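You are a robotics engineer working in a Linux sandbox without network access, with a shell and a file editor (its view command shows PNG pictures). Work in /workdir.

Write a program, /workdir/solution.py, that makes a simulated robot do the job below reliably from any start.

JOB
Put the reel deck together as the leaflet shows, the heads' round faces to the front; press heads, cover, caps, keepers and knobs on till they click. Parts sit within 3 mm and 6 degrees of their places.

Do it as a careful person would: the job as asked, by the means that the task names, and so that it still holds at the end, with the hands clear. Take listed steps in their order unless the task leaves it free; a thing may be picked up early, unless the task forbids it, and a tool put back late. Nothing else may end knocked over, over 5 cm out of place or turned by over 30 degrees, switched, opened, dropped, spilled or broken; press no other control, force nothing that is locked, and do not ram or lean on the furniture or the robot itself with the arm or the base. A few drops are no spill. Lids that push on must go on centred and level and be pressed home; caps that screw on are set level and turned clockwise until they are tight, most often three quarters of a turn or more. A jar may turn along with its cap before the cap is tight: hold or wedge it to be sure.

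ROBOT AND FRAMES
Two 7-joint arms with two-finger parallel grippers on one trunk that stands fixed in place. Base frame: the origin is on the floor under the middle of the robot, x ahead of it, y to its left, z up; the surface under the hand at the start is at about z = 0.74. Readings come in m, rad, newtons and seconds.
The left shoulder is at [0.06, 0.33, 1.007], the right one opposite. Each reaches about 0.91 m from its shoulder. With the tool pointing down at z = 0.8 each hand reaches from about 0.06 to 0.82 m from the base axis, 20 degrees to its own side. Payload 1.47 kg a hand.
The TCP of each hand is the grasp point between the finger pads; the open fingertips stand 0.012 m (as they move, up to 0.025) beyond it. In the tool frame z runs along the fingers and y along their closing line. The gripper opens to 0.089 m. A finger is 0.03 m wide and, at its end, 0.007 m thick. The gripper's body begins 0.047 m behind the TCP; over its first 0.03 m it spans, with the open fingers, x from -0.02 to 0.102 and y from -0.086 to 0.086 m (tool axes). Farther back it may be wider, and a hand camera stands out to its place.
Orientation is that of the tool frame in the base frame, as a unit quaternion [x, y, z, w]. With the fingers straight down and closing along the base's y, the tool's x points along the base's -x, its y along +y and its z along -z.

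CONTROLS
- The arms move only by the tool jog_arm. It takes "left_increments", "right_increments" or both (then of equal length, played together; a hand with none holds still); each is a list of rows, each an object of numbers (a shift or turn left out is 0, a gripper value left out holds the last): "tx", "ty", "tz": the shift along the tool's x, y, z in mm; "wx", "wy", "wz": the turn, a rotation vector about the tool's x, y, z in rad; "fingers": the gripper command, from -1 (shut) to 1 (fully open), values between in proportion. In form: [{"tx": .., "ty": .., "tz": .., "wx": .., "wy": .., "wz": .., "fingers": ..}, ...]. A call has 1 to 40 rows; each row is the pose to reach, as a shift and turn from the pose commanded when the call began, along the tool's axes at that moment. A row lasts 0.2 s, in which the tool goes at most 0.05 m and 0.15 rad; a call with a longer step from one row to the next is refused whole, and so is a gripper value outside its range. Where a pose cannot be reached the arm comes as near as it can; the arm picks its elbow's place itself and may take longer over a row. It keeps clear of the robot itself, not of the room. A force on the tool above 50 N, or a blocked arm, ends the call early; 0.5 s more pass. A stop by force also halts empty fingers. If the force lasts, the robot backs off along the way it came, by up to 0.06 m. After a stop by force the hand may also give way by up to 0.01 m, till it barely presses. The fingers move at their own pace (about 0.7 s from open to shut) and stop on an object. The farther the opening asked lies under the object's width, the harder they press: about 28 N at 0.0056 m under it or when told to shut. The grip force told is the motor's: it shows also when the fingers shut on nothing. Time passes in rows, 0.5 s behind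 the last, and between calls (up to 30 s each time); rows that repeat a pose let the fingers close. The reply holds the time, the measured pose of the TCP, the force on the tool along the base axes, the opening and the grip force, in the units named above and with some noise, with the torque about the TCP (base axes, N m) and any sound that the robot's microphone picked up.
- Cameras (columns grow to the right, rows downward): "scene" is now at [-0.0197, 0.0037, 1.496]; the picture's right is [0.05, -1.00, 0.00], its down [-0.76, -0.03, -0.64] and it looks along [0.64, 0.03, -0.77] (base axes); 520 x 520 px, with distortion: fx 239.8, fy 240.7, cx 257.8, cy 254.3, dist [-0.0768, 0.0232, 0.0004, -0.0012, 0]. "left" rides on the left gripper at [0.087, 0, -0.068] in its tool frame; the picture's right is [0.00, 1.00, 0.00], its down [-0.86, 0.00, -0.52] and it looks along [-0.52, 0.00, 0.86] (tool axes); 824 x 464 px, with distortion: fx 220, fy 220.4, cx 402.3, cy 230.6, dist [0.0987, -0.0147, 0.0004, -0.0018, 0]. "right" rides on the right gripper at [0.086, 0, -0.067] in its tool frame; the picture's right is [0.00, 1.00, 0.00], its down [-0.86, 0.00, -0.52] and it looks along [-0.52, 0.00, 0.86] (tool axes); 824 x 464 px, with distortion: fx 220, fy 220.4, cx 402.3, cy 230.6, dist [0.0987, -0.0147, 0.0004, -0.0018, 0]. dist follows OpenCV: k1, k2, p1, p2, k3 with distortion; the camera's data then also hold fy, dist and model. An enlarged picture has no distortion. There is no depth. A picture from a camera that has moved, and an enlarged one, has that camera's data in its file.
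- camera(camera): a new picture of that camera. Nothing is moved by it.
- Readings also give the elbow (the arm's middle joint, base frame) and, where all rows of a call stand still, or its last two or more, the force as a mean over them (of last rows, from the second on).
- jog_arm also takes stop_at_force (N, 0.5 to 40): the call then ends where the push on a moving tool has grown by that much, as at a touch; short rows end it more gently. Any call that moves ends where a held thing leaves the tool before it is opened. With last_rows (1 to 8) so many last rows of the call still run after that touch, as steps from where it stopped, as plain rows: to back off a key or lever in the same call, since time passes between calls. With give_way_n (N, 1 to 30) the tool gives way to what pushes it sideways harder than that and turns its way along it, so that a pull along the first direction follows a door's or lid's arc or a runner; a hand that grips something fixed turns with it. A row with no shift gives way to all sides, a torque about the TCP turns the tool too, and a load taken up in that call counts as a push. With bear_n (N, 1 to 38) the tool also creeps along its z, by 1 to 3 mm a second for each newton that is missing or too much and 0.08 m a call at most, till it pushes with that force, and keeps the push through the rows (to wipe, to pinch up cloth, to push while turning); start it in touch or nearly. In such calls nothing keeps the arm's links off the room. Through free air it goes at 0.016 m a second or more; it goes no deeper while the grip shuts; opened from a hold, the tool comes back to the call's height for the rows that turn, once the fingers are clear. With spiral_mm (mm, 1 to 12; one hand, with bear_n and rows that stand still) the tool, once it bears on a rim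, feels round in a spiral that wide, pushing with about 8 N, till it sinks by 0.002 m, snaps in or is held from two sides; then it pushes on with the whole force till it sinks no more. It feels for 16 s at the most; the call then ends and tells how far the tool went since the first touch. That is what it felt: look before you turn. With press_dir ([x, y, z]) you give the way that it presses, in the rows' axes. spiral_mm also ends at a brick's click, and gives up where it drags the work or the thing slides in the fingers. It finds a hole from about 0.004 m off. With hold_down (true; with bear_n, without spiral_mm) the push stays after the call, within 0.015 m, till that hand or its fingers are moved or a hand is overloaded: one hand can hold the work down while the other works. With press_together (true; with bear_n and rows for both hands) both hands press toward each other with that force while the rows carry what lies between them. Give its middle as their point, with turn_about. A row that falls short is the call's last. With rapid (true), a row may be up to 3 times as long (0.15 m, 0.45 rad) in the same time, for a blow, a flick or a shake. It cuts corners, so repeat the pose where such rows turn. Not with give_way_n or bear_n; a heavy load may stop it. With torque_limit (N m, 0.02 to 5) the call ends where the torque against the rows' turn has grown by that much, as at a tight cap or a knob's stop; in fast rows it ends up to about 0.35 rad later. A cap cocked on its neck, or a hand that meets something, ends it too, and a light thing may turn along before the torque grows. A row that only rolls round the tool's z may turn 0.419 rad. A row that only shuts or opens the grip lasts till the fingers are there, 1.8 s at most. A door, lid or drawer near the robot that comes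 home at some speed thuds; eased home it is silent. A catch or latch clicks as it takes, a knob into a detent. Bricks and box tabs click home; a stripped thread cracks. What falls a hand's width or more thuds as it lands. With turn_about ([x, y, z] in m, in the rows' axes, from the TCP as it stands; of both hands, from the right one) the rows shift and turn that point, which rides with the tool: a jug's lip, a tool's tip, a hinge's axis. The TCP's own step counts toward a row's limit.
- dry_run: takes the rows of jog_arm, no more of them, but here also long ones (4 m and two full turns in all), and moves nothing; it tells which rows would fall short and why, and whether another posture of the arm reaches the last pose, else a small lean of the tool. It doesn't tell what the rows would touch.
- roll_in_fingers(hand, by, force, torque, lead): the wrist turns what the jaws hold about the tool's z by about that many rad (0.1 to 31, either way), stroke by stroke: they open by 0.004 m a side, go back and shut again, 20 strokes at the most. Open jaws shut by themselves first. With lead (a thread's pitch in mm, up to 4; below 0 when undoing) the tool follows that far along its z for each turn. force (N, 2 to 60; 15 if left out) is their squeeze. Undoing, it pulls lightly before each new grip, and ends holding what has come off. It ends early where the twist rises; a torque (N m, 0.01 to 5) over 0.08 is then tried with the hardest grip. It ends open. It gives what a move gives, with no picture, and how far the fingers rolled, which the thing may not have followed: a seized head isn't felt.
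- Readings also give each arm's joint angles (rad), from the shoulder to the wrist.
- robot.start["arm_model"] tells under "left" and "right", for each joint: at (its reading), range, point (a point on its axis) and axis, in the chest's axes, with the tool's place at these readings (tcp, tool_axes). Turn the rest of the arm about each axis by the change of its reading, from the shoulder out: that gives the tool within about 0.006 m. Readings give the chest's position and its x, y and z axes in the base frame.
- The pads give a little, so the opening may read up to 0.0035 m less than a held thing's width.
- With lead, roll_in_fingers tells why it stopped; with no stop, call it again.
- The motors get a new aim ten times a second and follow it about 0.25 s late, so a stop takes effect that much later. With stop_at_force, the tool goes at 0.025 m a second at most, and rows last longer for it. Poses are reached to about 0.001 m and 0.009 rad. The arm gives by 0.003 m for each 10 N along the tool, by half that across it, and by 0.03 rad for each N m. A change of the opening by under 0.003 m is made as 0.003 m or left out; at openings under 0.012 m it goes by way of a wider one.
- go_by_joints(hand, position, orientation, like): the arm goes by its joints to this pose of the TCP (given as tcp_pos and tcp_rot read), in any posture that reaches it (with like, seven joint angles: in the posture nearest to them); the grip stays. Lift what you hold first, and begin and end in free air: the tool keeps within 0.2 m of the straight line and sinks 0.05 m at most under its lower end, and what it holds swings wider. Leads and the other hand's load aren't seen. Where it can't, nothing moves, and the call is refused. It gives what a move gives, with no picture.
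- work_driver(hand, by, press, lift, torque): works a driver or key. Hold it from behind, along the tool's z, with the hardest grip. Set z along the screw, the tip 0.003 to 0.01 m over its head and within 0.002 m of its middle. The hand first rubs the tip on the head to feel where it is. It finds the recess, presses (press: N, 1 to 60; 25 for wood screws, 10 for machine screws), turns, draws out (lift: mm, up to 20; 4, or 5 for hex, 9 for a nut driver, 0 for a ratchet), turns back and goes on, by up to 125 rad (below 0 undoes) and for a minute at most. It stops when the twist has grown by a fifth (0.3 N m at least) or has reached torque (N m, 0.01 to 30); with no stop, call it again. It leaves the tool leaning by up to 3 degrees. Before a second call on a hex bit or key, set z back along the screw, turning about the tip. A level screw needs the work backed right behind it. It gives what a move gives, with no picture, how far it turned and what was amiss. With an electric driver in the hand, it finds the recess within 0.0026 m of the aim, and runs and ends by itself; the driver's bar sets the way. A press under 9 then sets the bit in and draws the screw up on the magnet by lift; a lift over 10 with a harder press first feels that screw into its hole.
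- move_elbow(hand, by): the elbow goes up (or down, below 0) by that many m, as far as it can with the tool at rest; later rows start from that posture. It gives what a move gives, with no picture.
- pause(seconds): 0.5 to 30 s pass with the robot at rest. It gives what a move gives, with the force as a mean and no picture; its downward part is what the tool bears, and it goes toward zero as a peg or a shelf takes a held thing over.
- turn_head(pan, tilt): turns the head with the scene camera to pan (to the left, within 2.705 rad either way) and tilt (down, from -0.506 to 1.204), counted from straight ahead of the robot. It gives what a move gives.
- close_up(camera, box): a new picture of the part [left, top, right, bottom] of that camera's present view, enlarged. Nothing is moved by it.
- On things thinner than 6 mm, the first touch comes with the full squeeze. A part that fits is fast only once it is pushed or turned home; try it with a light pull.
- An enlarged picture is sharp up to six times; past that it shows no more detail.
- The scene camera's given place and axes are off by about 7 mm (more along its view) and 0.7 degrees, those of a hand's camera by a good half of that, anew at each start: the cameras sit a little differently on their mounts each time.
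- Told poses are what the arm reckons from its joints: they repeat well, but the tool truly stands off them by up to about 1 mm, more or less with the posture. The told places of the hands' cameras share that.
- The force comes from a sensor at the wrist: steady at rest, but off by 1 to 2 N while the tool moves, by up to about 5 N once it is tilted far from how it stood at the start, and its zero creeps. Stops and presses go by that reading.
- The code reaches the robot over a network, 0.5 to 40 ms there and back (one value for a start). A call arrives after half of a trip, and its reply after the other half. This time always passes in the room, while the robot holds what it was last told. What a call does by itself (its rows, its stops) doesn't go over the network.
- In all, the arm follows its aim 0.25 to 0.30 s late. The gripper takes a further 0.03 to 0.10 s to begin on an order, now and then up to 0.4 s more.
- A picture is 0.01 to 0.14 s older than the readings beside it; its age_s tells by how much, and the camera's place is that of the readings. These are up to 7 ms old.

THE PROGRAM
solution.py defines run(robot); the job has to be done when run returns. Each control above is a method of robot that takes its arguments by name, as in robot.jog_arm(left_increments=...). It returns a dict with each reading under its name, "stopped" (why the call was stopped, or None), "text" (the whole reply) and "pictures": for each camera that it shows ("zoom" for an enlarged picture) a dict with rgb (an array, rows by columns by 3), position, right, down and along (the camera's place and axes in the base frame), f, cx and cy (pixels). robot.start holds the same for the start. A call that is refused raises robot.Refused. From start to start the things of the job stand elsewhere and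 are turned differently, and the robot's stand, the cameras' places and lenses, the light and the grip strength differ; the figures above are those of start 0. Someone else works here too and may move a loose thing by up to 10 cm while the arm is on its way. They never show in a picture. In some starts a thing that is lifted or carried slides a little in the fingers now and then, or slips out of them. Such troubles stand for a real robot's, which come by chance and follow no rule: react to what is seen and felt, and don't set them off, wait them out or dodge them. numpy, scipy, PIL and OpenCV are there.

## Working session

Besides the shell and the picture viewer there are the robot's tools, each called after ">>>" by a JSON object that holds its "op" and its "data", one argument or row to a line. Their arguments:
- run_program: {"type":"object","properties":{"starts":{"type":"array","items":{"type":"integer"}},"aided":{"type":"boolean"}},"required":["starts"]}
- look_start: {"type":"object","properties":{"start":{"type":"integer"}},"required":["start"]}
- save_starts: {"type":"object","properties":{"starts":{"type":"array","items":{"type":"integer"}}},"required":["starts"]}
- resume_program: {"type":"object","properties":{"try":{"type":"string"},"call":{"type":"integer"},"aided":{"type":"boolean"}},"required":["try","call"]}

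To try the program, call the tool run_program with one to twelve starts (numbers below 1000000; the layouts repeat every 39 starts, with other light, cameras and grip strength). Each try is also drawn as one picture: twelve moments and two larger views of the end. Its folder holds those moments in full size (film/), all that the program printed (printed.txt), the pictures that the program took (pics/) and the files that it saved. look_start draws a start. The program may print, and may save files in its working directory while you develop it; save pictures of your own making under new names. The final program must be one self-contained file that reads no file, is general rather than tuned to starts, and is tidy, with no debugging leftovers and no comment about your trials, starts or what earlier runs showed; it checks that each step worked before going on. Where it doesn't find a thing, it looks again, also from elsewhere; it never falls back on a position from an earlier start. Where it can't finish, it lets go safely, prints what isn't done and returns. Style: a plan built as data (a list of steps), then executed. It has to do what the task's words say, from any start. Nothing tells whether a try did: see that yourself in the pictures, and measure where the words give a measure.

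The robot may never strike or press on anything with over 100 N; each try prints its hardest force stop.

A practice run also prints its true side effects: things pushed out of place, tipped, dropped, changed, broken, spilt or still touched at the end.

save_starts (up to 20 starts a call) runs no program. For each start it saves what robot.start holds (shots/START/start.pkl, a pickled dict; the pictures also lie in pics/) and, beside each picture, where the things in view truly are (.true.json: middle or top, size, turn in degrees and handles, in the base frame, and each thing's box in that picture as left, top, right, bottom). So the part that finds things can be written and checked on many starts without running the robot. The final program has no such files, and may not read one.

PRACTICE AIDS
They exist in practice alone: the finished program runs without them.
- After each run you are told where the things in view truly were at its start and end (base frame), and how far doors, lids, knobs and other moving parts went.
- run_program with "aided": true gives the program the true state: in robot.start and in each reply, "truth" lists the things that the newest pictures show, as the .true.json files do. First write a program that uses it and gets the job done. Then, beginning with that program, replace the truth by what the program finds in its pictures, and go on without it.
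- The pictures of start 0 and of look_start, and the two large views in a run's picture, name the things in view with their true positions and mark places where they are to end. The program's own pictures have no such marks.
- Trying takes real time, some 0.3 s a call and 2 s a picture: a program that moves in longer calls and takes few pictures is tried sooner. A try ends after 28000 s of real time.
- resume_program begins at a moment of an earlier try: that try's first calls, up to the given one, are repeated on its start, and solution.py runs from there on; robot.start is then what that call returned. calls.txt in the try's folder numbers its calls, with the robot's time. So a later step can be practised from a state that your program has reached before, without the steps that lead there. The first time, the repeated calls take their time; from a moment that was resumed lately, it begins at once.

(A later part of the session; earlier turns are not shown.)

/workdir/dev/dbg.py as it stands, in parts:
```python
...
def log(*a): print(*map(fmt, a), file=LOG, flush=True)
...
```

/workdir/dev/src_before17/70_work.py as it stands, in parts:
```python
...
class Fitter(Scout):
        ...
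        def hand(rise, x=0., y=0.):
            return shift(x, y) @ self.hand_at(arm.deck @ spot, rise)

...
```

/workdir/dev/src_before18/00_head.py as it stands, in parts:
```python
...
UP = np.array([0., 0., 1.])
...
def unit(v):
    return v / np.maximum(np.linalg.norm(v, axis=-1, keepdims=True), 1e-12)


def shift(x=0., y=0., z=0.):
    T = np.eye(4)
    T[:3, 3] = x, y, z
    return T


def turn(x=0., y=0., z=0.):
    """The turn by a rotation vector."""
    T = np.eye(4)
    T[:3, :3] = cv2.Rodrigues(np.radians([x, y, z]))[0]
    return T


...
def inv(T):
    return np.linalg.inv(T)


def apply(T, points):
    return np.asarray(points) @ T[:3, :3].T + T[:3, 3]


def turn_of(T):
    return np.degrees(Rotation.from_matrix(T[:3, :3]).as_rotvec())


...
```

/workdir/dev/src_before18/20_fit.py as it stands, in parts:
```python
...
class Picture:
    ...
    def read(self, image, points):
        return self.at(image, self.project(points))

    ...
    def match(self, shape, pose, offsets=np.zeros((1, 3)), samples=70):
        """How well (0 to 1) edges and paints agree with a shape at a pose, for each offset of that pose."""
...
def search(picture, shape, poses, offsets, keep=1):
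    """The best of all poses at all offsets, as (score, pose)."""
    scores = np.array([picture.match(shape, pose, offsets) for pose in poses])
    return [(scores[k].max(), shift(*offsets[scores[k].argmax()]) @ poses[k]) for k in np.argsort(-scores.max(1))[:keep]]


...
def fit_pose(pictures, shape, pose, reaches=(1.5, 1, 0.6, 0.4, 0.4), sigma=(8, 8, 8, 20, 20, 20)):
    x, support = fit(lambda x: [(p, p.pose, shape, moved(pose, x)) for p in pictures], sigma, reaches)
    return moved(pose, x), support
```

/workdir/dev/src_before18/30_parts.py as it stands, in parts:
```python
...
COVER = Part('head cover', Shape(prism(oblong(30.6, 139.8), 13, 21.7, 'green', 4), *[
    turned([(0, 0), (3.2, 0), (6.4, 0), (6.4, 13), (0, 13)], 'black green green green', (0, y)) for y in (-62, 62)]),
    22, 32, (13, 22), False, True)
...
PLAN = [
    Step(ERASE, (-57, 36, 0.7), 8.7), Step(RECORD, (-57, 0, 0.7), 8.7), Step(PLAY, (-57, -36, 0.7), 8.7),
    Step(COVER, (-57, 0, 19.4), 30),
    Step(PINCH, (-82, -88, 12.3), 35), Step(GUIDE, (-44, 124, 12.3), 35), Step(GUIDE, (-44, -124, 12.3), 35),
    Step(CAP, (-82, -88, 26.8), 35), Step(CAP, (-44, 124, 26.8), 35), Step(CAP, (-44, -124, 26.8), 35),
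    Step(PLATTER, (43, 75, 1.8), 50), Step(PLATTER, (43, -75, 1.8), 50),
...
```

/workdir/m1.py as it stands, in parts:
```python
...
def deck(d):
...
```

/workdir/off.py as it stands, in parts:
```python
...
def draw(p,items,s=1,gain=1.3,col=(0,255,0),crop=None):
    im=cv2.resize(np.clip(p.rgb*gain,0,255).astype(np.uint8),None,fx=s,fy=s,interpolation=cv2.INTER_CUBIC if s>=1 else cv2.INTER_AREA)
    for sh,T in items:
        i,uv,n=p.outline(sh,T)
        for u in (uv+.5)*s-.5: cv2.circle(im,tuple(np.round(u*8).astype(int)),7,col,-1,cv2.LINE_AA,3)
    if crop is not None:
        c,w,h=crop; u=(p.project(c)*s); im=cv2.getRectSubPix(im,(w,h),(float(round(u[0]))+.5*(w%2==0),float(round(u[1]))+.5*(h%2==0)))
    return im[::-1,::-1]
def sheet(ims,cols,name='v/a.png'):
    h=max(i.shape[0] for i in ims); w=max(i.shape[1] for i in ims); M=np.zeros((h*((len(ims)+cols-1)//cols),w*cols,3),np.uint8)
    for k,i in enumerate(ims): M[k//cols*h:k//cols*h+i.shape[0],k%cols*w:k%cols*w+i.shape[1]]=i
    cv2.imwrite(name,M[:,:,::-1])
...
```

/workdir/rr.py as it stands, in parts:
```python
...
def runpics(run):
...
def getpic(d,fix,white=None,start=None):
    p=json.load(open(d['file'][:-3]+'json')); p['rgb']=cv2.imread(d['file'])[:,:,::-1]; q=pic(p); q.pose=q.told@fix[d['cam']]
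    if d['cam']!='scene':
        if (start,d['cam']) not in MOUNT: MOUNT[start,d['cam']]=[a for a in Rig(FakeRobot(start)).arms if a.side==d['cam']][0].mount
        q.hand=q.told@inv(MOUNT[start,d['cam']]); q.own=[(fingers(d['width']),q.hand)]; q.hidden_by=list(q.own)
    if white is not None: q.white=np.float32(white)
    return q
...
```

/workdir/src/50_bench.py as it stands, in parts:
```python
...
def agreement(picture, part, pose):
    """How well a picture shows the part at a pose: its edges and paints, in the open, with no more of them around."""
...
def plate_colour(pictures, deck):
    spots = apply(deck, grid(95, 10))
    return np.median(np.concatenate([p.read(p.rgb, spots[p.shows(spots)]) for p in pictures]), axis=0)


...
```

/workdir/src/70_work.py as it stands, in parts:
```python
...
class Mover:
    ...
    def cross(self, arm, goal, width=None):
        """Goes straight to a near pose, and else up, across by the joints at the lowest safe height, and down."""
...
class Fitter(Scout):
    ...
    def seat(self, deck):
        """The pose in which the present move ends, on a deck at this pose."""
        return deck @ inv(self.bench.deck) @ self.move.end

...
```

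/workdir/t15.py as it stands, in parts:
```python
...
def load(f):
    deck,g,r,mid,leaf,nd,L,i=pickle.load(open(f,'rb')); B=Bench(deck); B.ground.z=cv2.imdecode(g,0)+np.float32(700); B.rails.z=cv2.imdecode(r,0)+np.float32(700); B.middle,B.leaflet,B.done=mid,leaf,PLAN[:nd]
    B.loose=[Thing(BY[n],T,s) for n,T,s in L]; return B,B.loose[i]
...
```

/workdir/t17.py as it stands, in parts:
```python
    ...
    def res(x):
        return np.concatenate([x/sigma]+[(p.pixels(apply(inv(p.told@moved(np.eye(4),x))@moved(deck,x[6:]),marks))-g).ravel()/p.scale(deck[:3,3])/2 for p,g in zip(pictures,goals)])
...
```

View /workdir/v/a.png

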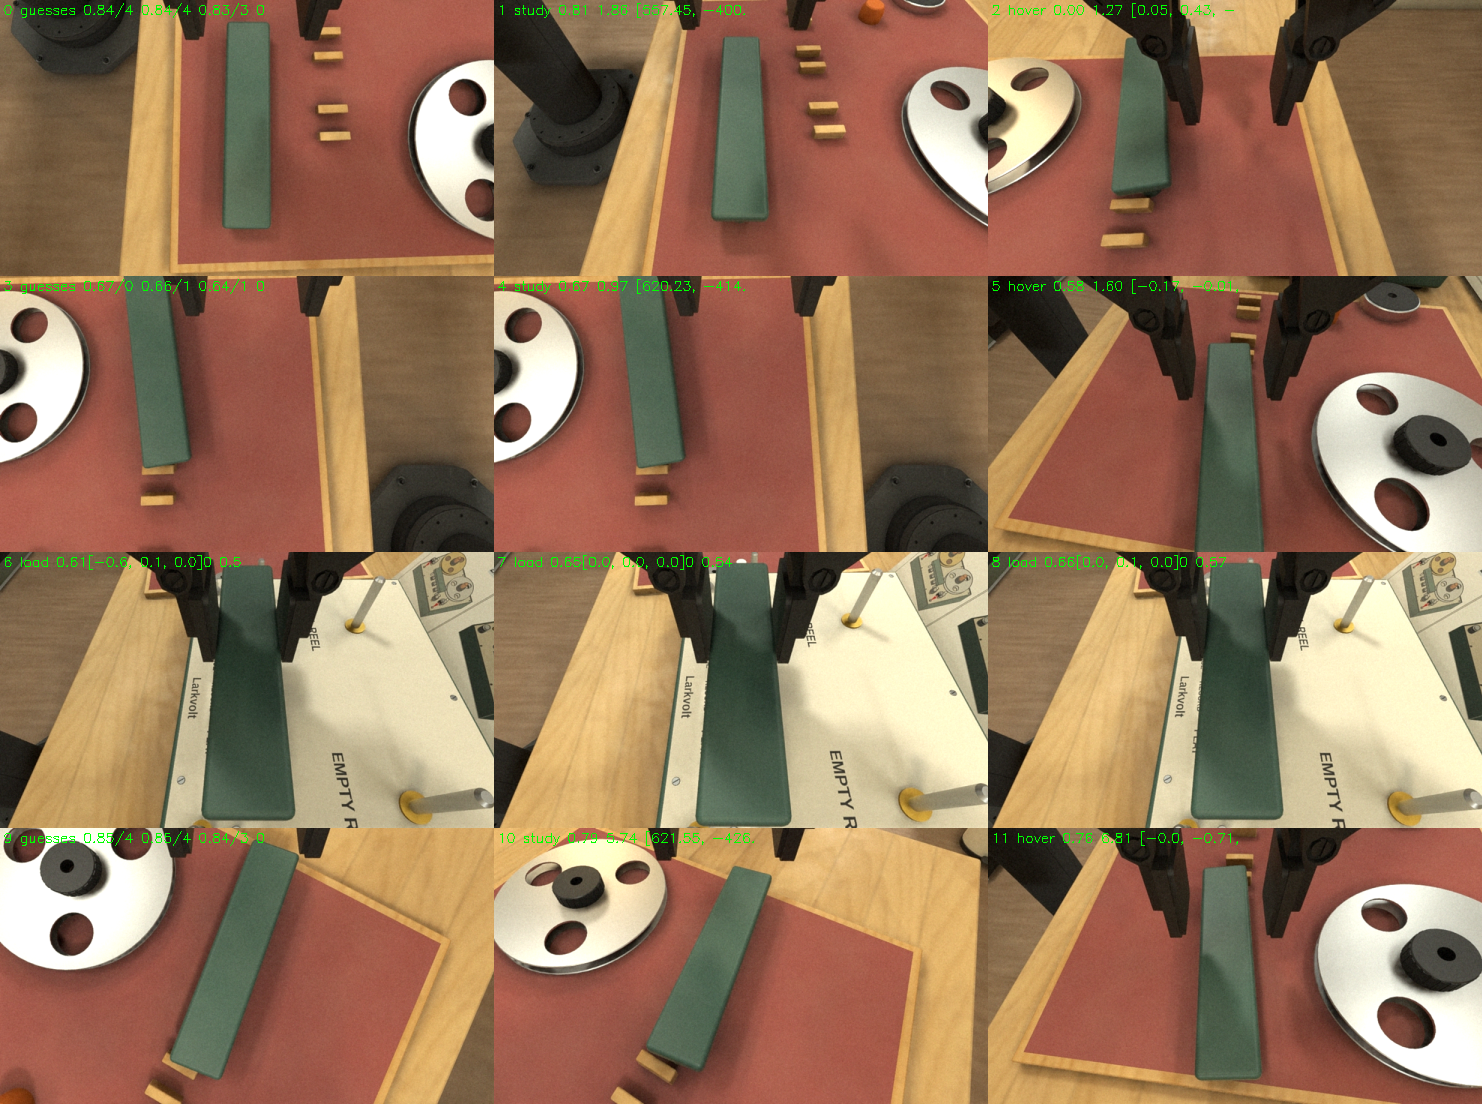

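```bash
cd /workdir; cat > sp.py <<'EOF'
import glob,re,sys,numpy as np
rows={};W={}
for f in sorted(sum([glob.glob(f'runs/{r}_*/log.txt') for r in sys.argv[1:]],[])):
    L=open(f).read().split('\n'); name=''
    for i,l in enumerate(L):
        if l.startswith('====='): name=l.split()[2] if l.split()[1]!='head' else 'cover'
        if l.startswith('survey'): dy=eval(re.match(r'survey (\[.*?\])',l)[1])[5]
        if l.startswith('plan'): m=re.match(r'plan (\w)\w+ \(.*\) -> \(.* y(\S+) t(\S+)\)',l); arm,yaw,tilt=m[1],int(m[2]),int(m[3])
        if l.startswith('at grasp'): W.setdefault(name,[]).append(float(re.search(r' w([\d.]+)',L[i+1])[1]))
        if l.startswith('spiralled'):
            v=np.array(eval(l[10:])); 
            if v[2]>3.5: continue
            R=lambda a:np.array([[np.cos(a),np.sin(a)],[-np.sin(a),np.cos(a)]])
            rows.setdefault(name,[]).append((f[7:-8],arm,yaw,tilt,v[:2].round(1),(R(np.radians(dy))@v[:2]).round(1),(R(np.radians(yaw))@v[:2]).round(1)))
for k,r in rows.items():
    print(k,'base',np.mean([x[4] for x in r],0).round(1),np.std([x[4] for x in r],0).round(1),'deck',np.mean([x[5] for x in r],0).round(1),np.std([x[5] for x in r],0).round(1),'tool',np.mean([x[6] for x in r],0).round(1),np.std([x[6] for x in r],0).round(1),len(r))
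    if k in('head','keeper','platter'):
        for x in r: print('   ',*x)
for k,w in W.items(): print(k,sorted(set(w)))
EOF
python sp.py 017 018
```

```text
head base [-1.3 -0.4] [0.9 1. ] deck [-1.5 -0.8] [0.6 0.8] tool [ 0.6 -1.2] [0.9 1. ] 18
    7_start2 r -90 -9 [-0.3 -1.5] [-0.3 -1.5] [ 1.5 -0.3]
    7_start4 r -95 0 [-1.8 -0.5] [-1.8 -0.7] [ 0.7 -1.8]
    7_start4 r -95 0 [-2.1  0.4] [-2.2  0.2] [-0.2 -2.2]
    7_start4 r -95 0 [-2.   0.1] [-2.  -0.1] [ 0. -2.]
    7_start9 r -91 0 [-1.3  1.2] [-1.3  1.2] [-1.2 -1.3]
    7_start9 r -91 10 [-1.3  0.6] [-1.3  0.6] [-0.6 -1.3]
    7_start9 r 88 0 [-1.8 -0.9] [-1.8 -0.9] [-0.9  1.7]
    8_start12 r -90 0 [-2.1 -2. ] [-2.1 -2. ] [ 2.  -2.1]
    8_start12 r -90 0 [-1.7 -1.1] [-1.7 -1.1] [ 1.1 -1.7]
    8_start12 r -90 0 [-2.7 -0.1] [-2.7 -0.2] [ 0.1 -2.7]
    8_start13 r -90 0 [-1.5 -1.6] [-1.5 -1.6] [ 1.6 -1.5]
    8_start13 r 89 0 [-0.7 -0.7] [-0.7 -0.7] [-0.7  0.7]
    8_start13 r -90 0 [-1.3 -1. ] [-1.3 -1. ] [ 1.  -1.3]
    8_start2 r -90 0 [-1.6 -1.2] [-1.6 -1.2] [ 1.2 -1.6]
    8_start2 r -90 0 [-1.8 -0.8] [-1.7 -0.8] [ 0.8 -1.8]
    8_start2 r -90 0 [-0.8 -1.3] [-0.8 -1.3] [ 1.3 -0.8]
    8_start23 r 100 0 [0.5 1.7] [-0.8 -1.6] [ 1.6 -0.8]
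    8_start23 r 100 0 [0.9 1.1] [-1.1 -0.9] [ 0.9 -1. ]
cover base [-0.8 -0.8] [1.1 1.4] deck [-1.3 -1.4] [0.3 0.9] tool [ 1.4 -1.3] [0.9 0.3] 3
roller base [-1.2 -0.1] [1.2 0.5] deck [-1.  -0.5] [1.4 0.4] tool [-0.9 -0.5] [1.3 0.6] 6
cap base [-1.2 -1.3] [0.5 0.9] deck [-1.  -1.4] [0.4 1. ] tool [-1.6 -0.6] [1.  0.1] 2
platter base [-0.5 -1. ] [1.1 1.2] deck [-0.6 -1.2] [1. 1.] tool [-0.2 -0.9] [1.2 1.1] 8
    7_start4 l -20 19 [-1.  -2.8] [-0.7 -2.9] [ 0. -3.]
    7_start4 r -20 0 [-2.2 -0.9] [-2.1 -1.1] [-1.7 -1.6]
    7_start9 r 13 0 [-1.6 -0.2] [-1.6 -0.2] [-1.6  0.2]
    8_start12 l -30 19 [-0.2 -0.5] [-0.2 -0.5] [ 0.1 -0.5]
    8_start12 r 29 0 [-0.4 -1.9] [-0.4 -1.9] [-1.3 -1.5]
    8_start2 r -30 9 [ 0.9 -2.4] [ 0.9 -2.4] [ 2.  -1.6]
    8_start23 r 10 0 [-0.6 -0.1] [ 0.6 -0. ] [-0.6  0. ]
    8_start23 l 10 20 [1.1 0.8] [-1.2 -0.6] [1.2 0.6]
reel base [-0.  -0.9] [1.4 1. ] deck [-0.4 -0.8] [1.4 1.1] tool [ 0.  -0.6] [1.4 1.2] 6
keeper base [-0.8 -0.5] [1.3 1. ] deck [-1.2 -0.9] [0.9 0.6] tool [-0.4 -0. ] [1.6 0.9] 6
    7_start4 r 174 0 [-1.7 -0.5] [-1.6 -0.7] [1.6 0.7]
    7_start9 r 13 0 [-2.2 -0.3] [-2.2 -0.4] [-2.3  0.2]
    8_start12 l 29 0 [-1.7 -0.5] [-1.7 -0.5] [-1.7  0.4]
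    8_start12 r 29 0 [-1.1 -2.3] [-1.1 -2.3] [-2.  -1.5]
    8_start2 r 29 19 [ 0.7 -0.7] [ 0.7 -0.7] [ 0.2 -0.9]
    8_start23 r 10 0 [1.4 1.2] [-1.6 -0.9] [1.6 0.9]
knob base [-0.9 -0.4] [0.5 1.1] deck [-0.8 -0.8] [0.4 0.8] tool [-0.5 -0.3] [1.3 0.5] 6
head [17.9, 18.0, 19.9, 20.0, 20.1, 20.4]
cover [31.9, 32.0, 32.3, 32.8]
roller [20.1, 20.4, 21.2, 21.3, 21.5, 21.6, 21.8, 26.0, 27.5, 27.7, 27.9, 28.0]
cap [14.7, 14.8, 15.0, 18.4]
platter [50.4, 50.8, 51.2, 51.3, 51.6, 51.7, 52.0, 52.1]
reel [31.2, 31.6, 32.4, 32.6, 32.8, 33.2, 33.3, 33.5, 33.6, 33.9]
keeper [19.2, 19.3, 19.5, 19.6, 19.7]
knob [22.4, 22.7, 22.8]
```

```bash
cd /workdir; cat > sp2.py <<'EOF'
import glob,re,sys,numpy as np
R=lambda a:np.array([[np.cos(a),np.sin(a)],[-np.sin(a),np.cos(a)]])
for f in sorted(sum([glob.glob(f'runs/{r}_*/log.txt') for r in sys.argv[1:]],[])):
    L=open(f).read().split('\n'); name=''; hit=[]; miss=[]; went=[]
    for i,l in enumerate(L):
        if l.startswith('====='): name=l.split()[2] if l.split()[1]!='head' else 'cover'
        if l.startswith('survey'): dy=eval(re.match(r'survey (\[.*?\])',l)[1])[5]
        if l.startswith('foot'):
            v=np.array(eval(l[5:])); F=np.array(eval(re.search(r' F (\[.*?\])',L[i-1])[1]))
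            (hit if v[2]<3 else miss).append(np.r_[v[:2],F[:2]])
            m=re.search(r'first touch: (\[.*?\])',L[i+1])
            if m: went.append(1000*np.array(eval(m[1]))[:2])
    if hit: print(f[5:-8],'dy %.0f'%dy,'hit',len(hit),np.mean(hit,0).round(1),np.std(hit,0).round(1),'miss',len(miss),np.mean(miss,0).round(1),'went',np.median(went,0).round(1))
EOF
python sp2.py 017 018; cat t20.py | head -40
```

```text
017_start4 dy -6 hit 4 [-0.1 -0.1 -0.6 -0.3] [0.4 0.3 0.6 0.5] miss 14 [ 0.2 -0.2  0.1 -0. ] went [-2.3 -0.5]
017_start9 dy -1 hit 9 [ 0.1  0.1 -0.1  0.4] [0.3 0.3 0.4 0.4] miss 9 [-0.1  0.1 -0.5  0.3] went [-1.1  0.1]
018_start12 dy -0 hit 8 [ 0.  -0.2 -0.4 -1.2] [0.2 0.3 0.4 0.6] miss 10 [-0.1  0.1 -0.6 -0.3] went [-1. -2.]
018_start13 dy 11 hit 2 [ 0.2 -0.4  0.5 -0.2] [0.1 0.3 0.5 0.2] miss 6 [ 0.1  0.1 -0.3 -0.2] went [-0.4 -1. ]
018_start2 dy -0 hit 9 [ 0.2 -0.2 -0.6  0.3] [0.3 0.3 0.9 0.3] miss 12 [ 0.1 -0.   0.1 -0.4] went [-0.7 -0.7]
018_start23 dy -169 hit 7 [0.5 0.3 1.4 0.1] [0.4 0.2 1.  0.4] miss 11 [0.5 0.3 1.3 0.3] went [0.  0.4]
exec(open('rr.py').read())
def pz(T): return np.r_[T[:3, 3], turn_of(T)]
feat={}
for side in (1,-1):
    feat['spindle%d'%side]=(Shape(*post((0,0),4,50,9,2,'brass')),(43,75*side))
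    feat['guide%d'%side]=(Shape(*post((0,0),3,35,6,12,'brass')),(-44,124*side))
    feat['post%d'%side]=(Shape(*post((0,0),3,30,6,18,'metal')),(-57,62*side))
    feat['knob%d'%side]=(Shape(turned([(0, 3), (3, 3), (3, 14), (2, 15), (0, 15)], 'metal')),(-89,124 if side>0 else -128))
feat['pinch']=(Shape(*post((0,0),3,35,6,12,'brass')),(-82,-88))
feat['capstan']=(Shape(turned([(0, 0), (3, 0), (3, 25.4), (2.4, 26), (0, 26)], 'metal')),(-63,-88))
for y in (36,0,-36): feat['sock%d'%y]=(Shape(prism(oblong(17.7,20.7),0,8.7,'black'),prism(oblong(8.8,12.75),8.7,8.7,'any')),(-57,y))
res={k:[] for k in feat}
for run in ('015_start9','015_start13','015_start0','015_start2','015_start4','015_start20','015_start22','015_start23'):
    s=int(run.split('start')[1])
    try: D,fix,L=runpics(run); deck=deck0(L)
    except Exception as e: print(run,e); continue
    P=[];Ts=[]
    for side in ('left','right'):
        i=[i for i,d in enumerate(D) if d['next'].startswith('cal '+side)][0]
        for e in D[i-4:i+1]:
            p=getpic(e,fix,start=s); T,sup=fit_pose([p],DECK,deck,(4,3,2,1.5,1,.7,.5,.5),(2,2,2,.5,.5,.5)); p.pose=deck@inv(T)@p.pose; P.append(p)
    for k,(sh,at) in feat.items():
        for p in P: p.behind([],deck[:3,3],10)
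        x,sup=fit(lambda x:[(p,p.pose,sh,deck@shift(at[0]+x[0],at[1]+x[1],x[2])) for p in P],(3,3,1),(3,2,1.5,1,.7,.5,.5))
        res[k].append(np.r_[x,sup])
for k,v in res.items():
    v=np.array(v); print(k,feat[k][1],'med',np.median(v,0).round(2),'sd',v.std(0).round(2))
    if 'knob' in k: print(v.round(2))
```

```bash
cd /workdir; cat > sp3.py <<'EOF'
import glob,re,sys,json,numpy as np
R=lambda a:np.array([[np.cos(np.radians(a)),np.sin(np.radians(a))],[-np.sin(np.radians(a)),np.cos(np.radians(a))]])
for f in sorted(sum([glob.glob(f'runs/{r}_*/log.txt') for r in sys.argv[1:]],[])):
    s=int(f.split('start')[1].split('/')[0]); L=open(f).read().split('\n')
    T=json.load(open(glob.glob(f'shots/{s%39}/**/*scene*.true.json',recursive=True)[0])); T=T if isinstance(T,list) else T.get('things',T)
    d=[t for t in T if t['name']=='reel deck'][0]; c=np.array(d['centre'][:2])*1000
    D=[np.array(eval(l[5:])) for l in L if l.startswith('deck [')][:2]
    held={'l':[],'r':[]}; seat={'l':[],'r':[]}
    for l in L:
        if l.startswith('plan'): m=re.match(r'plan (\w)\w+ \(.*\) -> \(.* y(\S+) t(\S+)\)',l); arm,yaw=m[1],int(m[2])
        if l.startswith(('held','load')) and 'TRUE' in l: held[arm].append(eval(re.search(r'TRUE(\[.*?\])',l)[1]))
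        if l.startswith('seat'): seat[arm].append(eval(re.search(r'(\[.*?\])',l)[1])[:2])
    print(f[5:-8],c,d['yaw'])
    for a,x in zip('lr',D):
        if held[a]: print('    ',a,'true-mine deck(base)',(c-x[:2]-np.median(seat[a],0)).round(1),'(deck)',(R(x[5])@(c-x[:2]-np.median(seat[a],0))).round(1),'true-mine load(base)',np.median(held[a],0).round(1),np.std(held[a],0).round(1),len(held[a]))
EOF
python sp3.py 017 018
```

```text
017_start2 [710. -50.] -90.0
     r true-mine deck(base) [ 0.9 -0.7] (deck) [ 0.9 -0.7] true-mine load(base) [ 0.3 -0.8 -0.7] [0. 0. 0.] 1
017_start23 [652. -98.] 101.0
017_start4 [616. 107.] -96.0
     l true-mine deck(base) [ 0.1 -0.3] (deck) [ 0.1 -0.3] true-mine load(base) [-0.1 -0.3  0.5] [0.4 0.3 0.3] 11
     r true-mine deck(base) [-0.6 -1. ] (deck) [-0.5 -1. ] true-mine load(base) [-0.7 -0.7 -0.2] [0.5 0.4 0.5] 5
017_start9 [598.   5.] -91.0
     l true-mine deck(base) [0.9 0.5] (deck) [0.9 0.5] true-mine load(base) [-0.5  0.2  0.7] [0.4 0.3 0.4] 11
     r true-mine deck(base) [-0.2  0. ] (deck) [-0.2  0. ] true-mine load(base) [-1.2  0.2  0.6] [0.5 0.3 0.1] 4
018_start12 [637. -12.] -91.0
     l true-mine deck(base) [ 1.1 -0.5] (deck) [ 1.2 -0.5] true-mine load(base) [-0.5 -0.2  0.3] [0.4 0.5 0.3] 11
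     r true-mine deck(base) [ 0.9 -1. ] (deck) [ 0.9 -1. ] true-mine load(base) [-1.1 -0.6 -0.1] [0.3 0.3 0.2] 4
018_start13 [ 660. -101.] -90.0
     r true-mine deck(base) [-0.  -1.7] (deck) [-0.  -1.7] true-mine load(base) [-1.5 -1.6 -0.4] [0.2 0.7 0.7] 3
018_start2 [710. -50.] -90.0
     l true-mine deck(base) [ 1.4 -0.9] (deck) [ 1.3 -0.9] true-mine load(base) [ 1.  -1.3  0.6] [0.7 0.3 3.8] 10
     r true-mine deck(base) [ 1.  -0.9] (deck) [ 1.  -0.9] true-mine load(base) [ 0.1 -1.2  0.2] [0.2 0.5 0.3] 5
018_start23 [652. -98.] 101.0
     l true-mine deck(base) [-0. -0.] (deck) [0. 0.] true-mine load(base) [ 0.8 -0.  -0.1] [0.7 0.5 0.4] 8
     r true-mine deck(base) [-0.2  0.7] (deck) [ 0.1 -0.8] true-mine load(base) [1.6 0.7 0.2] [0.9 0.5 4.4] 7
```

```bash
cd /workdir; cat > t23.py <<'EOF'
exec(open('rr.py').read())
def turn_pose(v): return shift(*v[:3])@turn(*v[3:])
def loads(run):
    st=int(run.split('start')[1]); P,fix,L=runpics(run)
    dl=[np.array(eval(l[5:])) for l in L if l.startswith('deck [')]
    D={s:turn_pose(x) for s,x in zip(('left','right'),dl)}
    cal=[getpic(d,fix,start=st) for d in P if d['step']==0 and d['cam']!='scene']
    W={'left':plate_colour(cal[:5],D['left']),'right':plate_colour(cal[5:10],D['right'])}
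    for d in P:
        if d['next'].startswith('load'):
            q=getpic(d,fix,W[d['cam']],st); h=d['after'][1]
            yield d,PLAN[d['step']-1],q,q.hand@turn_pose(np.array(eval(re.search(r'\[.*?\]',h)[0])))
if __name__=='__main__':
  ims=[]
  for run in sys.argv[1:]:
    for d,step,q,T in loads(run):
        if step.part is not COVER: continue
        mid=apply(T,UP*11); ac=q.hand[:3,1]; al=unit(np.cross(ac,UP)); al*=np.sign(al@q.hand[:3,0]); res=[]
        for a,dn,tp in product(range(-12,13,3),(-3,0,3,6,9),(-6,-3,0,3,6)):
            G=shift(*mid+a*al-dn*UP)@turn(*tp*ac)@shift(*-mid)@T
            F,sup=fit_pose([q],COVER.shape,G,(2,1.5,1,.6,.4),(3,3,3,3,3,3)); dm=apply(F,UP*11)-mid
            res.append((agreement(q,COVER,F),sup,dm@al,-dm[2],turn_of(F@inv(T))@ac,F))
        res.sort(key=lambda r:-r[0]); out=[]
        for r in res:
            if all(abs(r[2]-o[2])+abs(r[3]-o[3])+abs(r[4]-o[4])>2.5 for o in out): out.append(r)
        foot=[l for l in d['after'] if l.startswith(('foot','spiralled'))][:2]
        print(run,*['%.2f/%.2f(a%.1f d%.1f t%.1f)'%r[:5] for r in out[:3]],*foot); ims.append(draw(q,[(COVER.shape,res[0][5])],.75,1.6))
  sheet(ims[:8],2)
EOF
python t23.py 018_start2 018_start13 018_start12 018_start23
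```

```text
018_start2 0.68/0.47(a12.6 d-0.0 t1.5) 0.64/0.46(a9.0 d1.1 t2.5) 0.62/0.41(a6.1 d2.1 t3.1) foot [0.63, 0.46, 9.41] spiralled [3.23, 2.66, 8.51]
018_start2 0.68/0.49(a12.9 d0.1 t0.8) 0.62/0.42(a6.3 d0.8 t3.8) 0.62/0.45(a9.2 d0.3 t2.6) foot [0.55, 0.41, 8.52] spiralled [-7.25, -2.99, 7.82]
018_start2 0.67/0.50(a12.8 d0.2 t0.2) 0.65/0.36(a13.6 d6.1 t-5.8) 0.64/0.50(a9.4 d1.1 t1.3) foot [0.58, 0.34, 8.42] spiralled [-8.72, -4.46, 7.42]
018_start2 0.82/0.81(a-1.9 d-1.9 t0.3) 0.81/0.87(a2.5 d-1.9 t0.2) 0.78/0.64(a4.3 d-2.8 t-1.3) foot [0.9, -0.27, -0.09]
018_start13 0.81/0.63(a0.1 d1.7 t3.6) 0.79/0.51(a-2.0 d2.3 t4.2) 0.74/0.56(a1.9 d1.3 t3.2) foot [-0.15, -0.79, 14.61] spiralled [2.05, -0.09, 7.01]
018_start13 0.71/0.42(a-0.2 d3.1 t7.1) 0.68/0.42(a3.4 d6.0 t6.4) 0.67/0.37(a-1.8 d7.4 t5.6)
018_start13 0.77/0.83(a-5.9 d-1.4 t0.2) 0.74/0.68(a-6.0 d2.4 t0.3) 0.72/0.67(a-6.4 d-0.1 t-2.0) foot [0.42, 0.35, 12.35] spiralled [4.22, -5.05, 5.75]
018_start13 0.74/0.61(a0.7 d-1.0 t0.7) 0.67/0.44(a0.5 d-2.2 t-0.5) 0.66/0.43(a-4.3 d-0.5 t1.3) foot [0.09, -0.05, -1.2]
018_start12 0.80/0.61(a-0.6 d1.4 t2.8) 0.78/0.52(a-3.0 d2.2 t3.4) 0.73/0.55(a1.3 d1.0 t2.3) foot [0.51, 0.15, 14.79] spiralled [-1.39, -2.65, 1.49]
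018_start23 0.78/0.57(a0.8 d3.9 t0.6) 0.72/0.49(a-1.5 d4.4 t1.3) 0.69/0.47(a0.2 d2.8 t-0.9) foot [0.28, 0.71, 9.32] spiralled [0.78, 0.81, -0.08]
```

```bash
cd /workdir && ls && wc -l src/*
```

```text
__pycache__
ba.py
build.sh
cal0.pkl
cal1.pkl
cal10.pkl
cal2.pkl
cal3.pkl
dev
dig.py
ed.py
log.txt
m1.py
m2.py
m3.py
m4.py
m5.py
mont.py
off.py
pics
pp.py
rr.py
runs
seg.py
shots
solution.py
sp.py
sp2.py
sp3.py
src
st.py
start0
t1.py
t10.py
t11.py
t12.py
t13.py
t14.py
t15.py
t16.py
t17.py
t18.py
t19.py
t2.py
t20.py
t21.py
t22.py
t23.py
t3.py
t4.py
t5.py
t6.py
t7.py
t8.py
t9.py
v
   89 src/00_head.py
  105 src/10_shapes.py
  194 src/20_fit.py
   90 src/30_parts.py
  259 src/40_arm.py
  385 src/50_bench.py
  191 src/60_plan.py
  516 src/70_work.py
 1829 total
```

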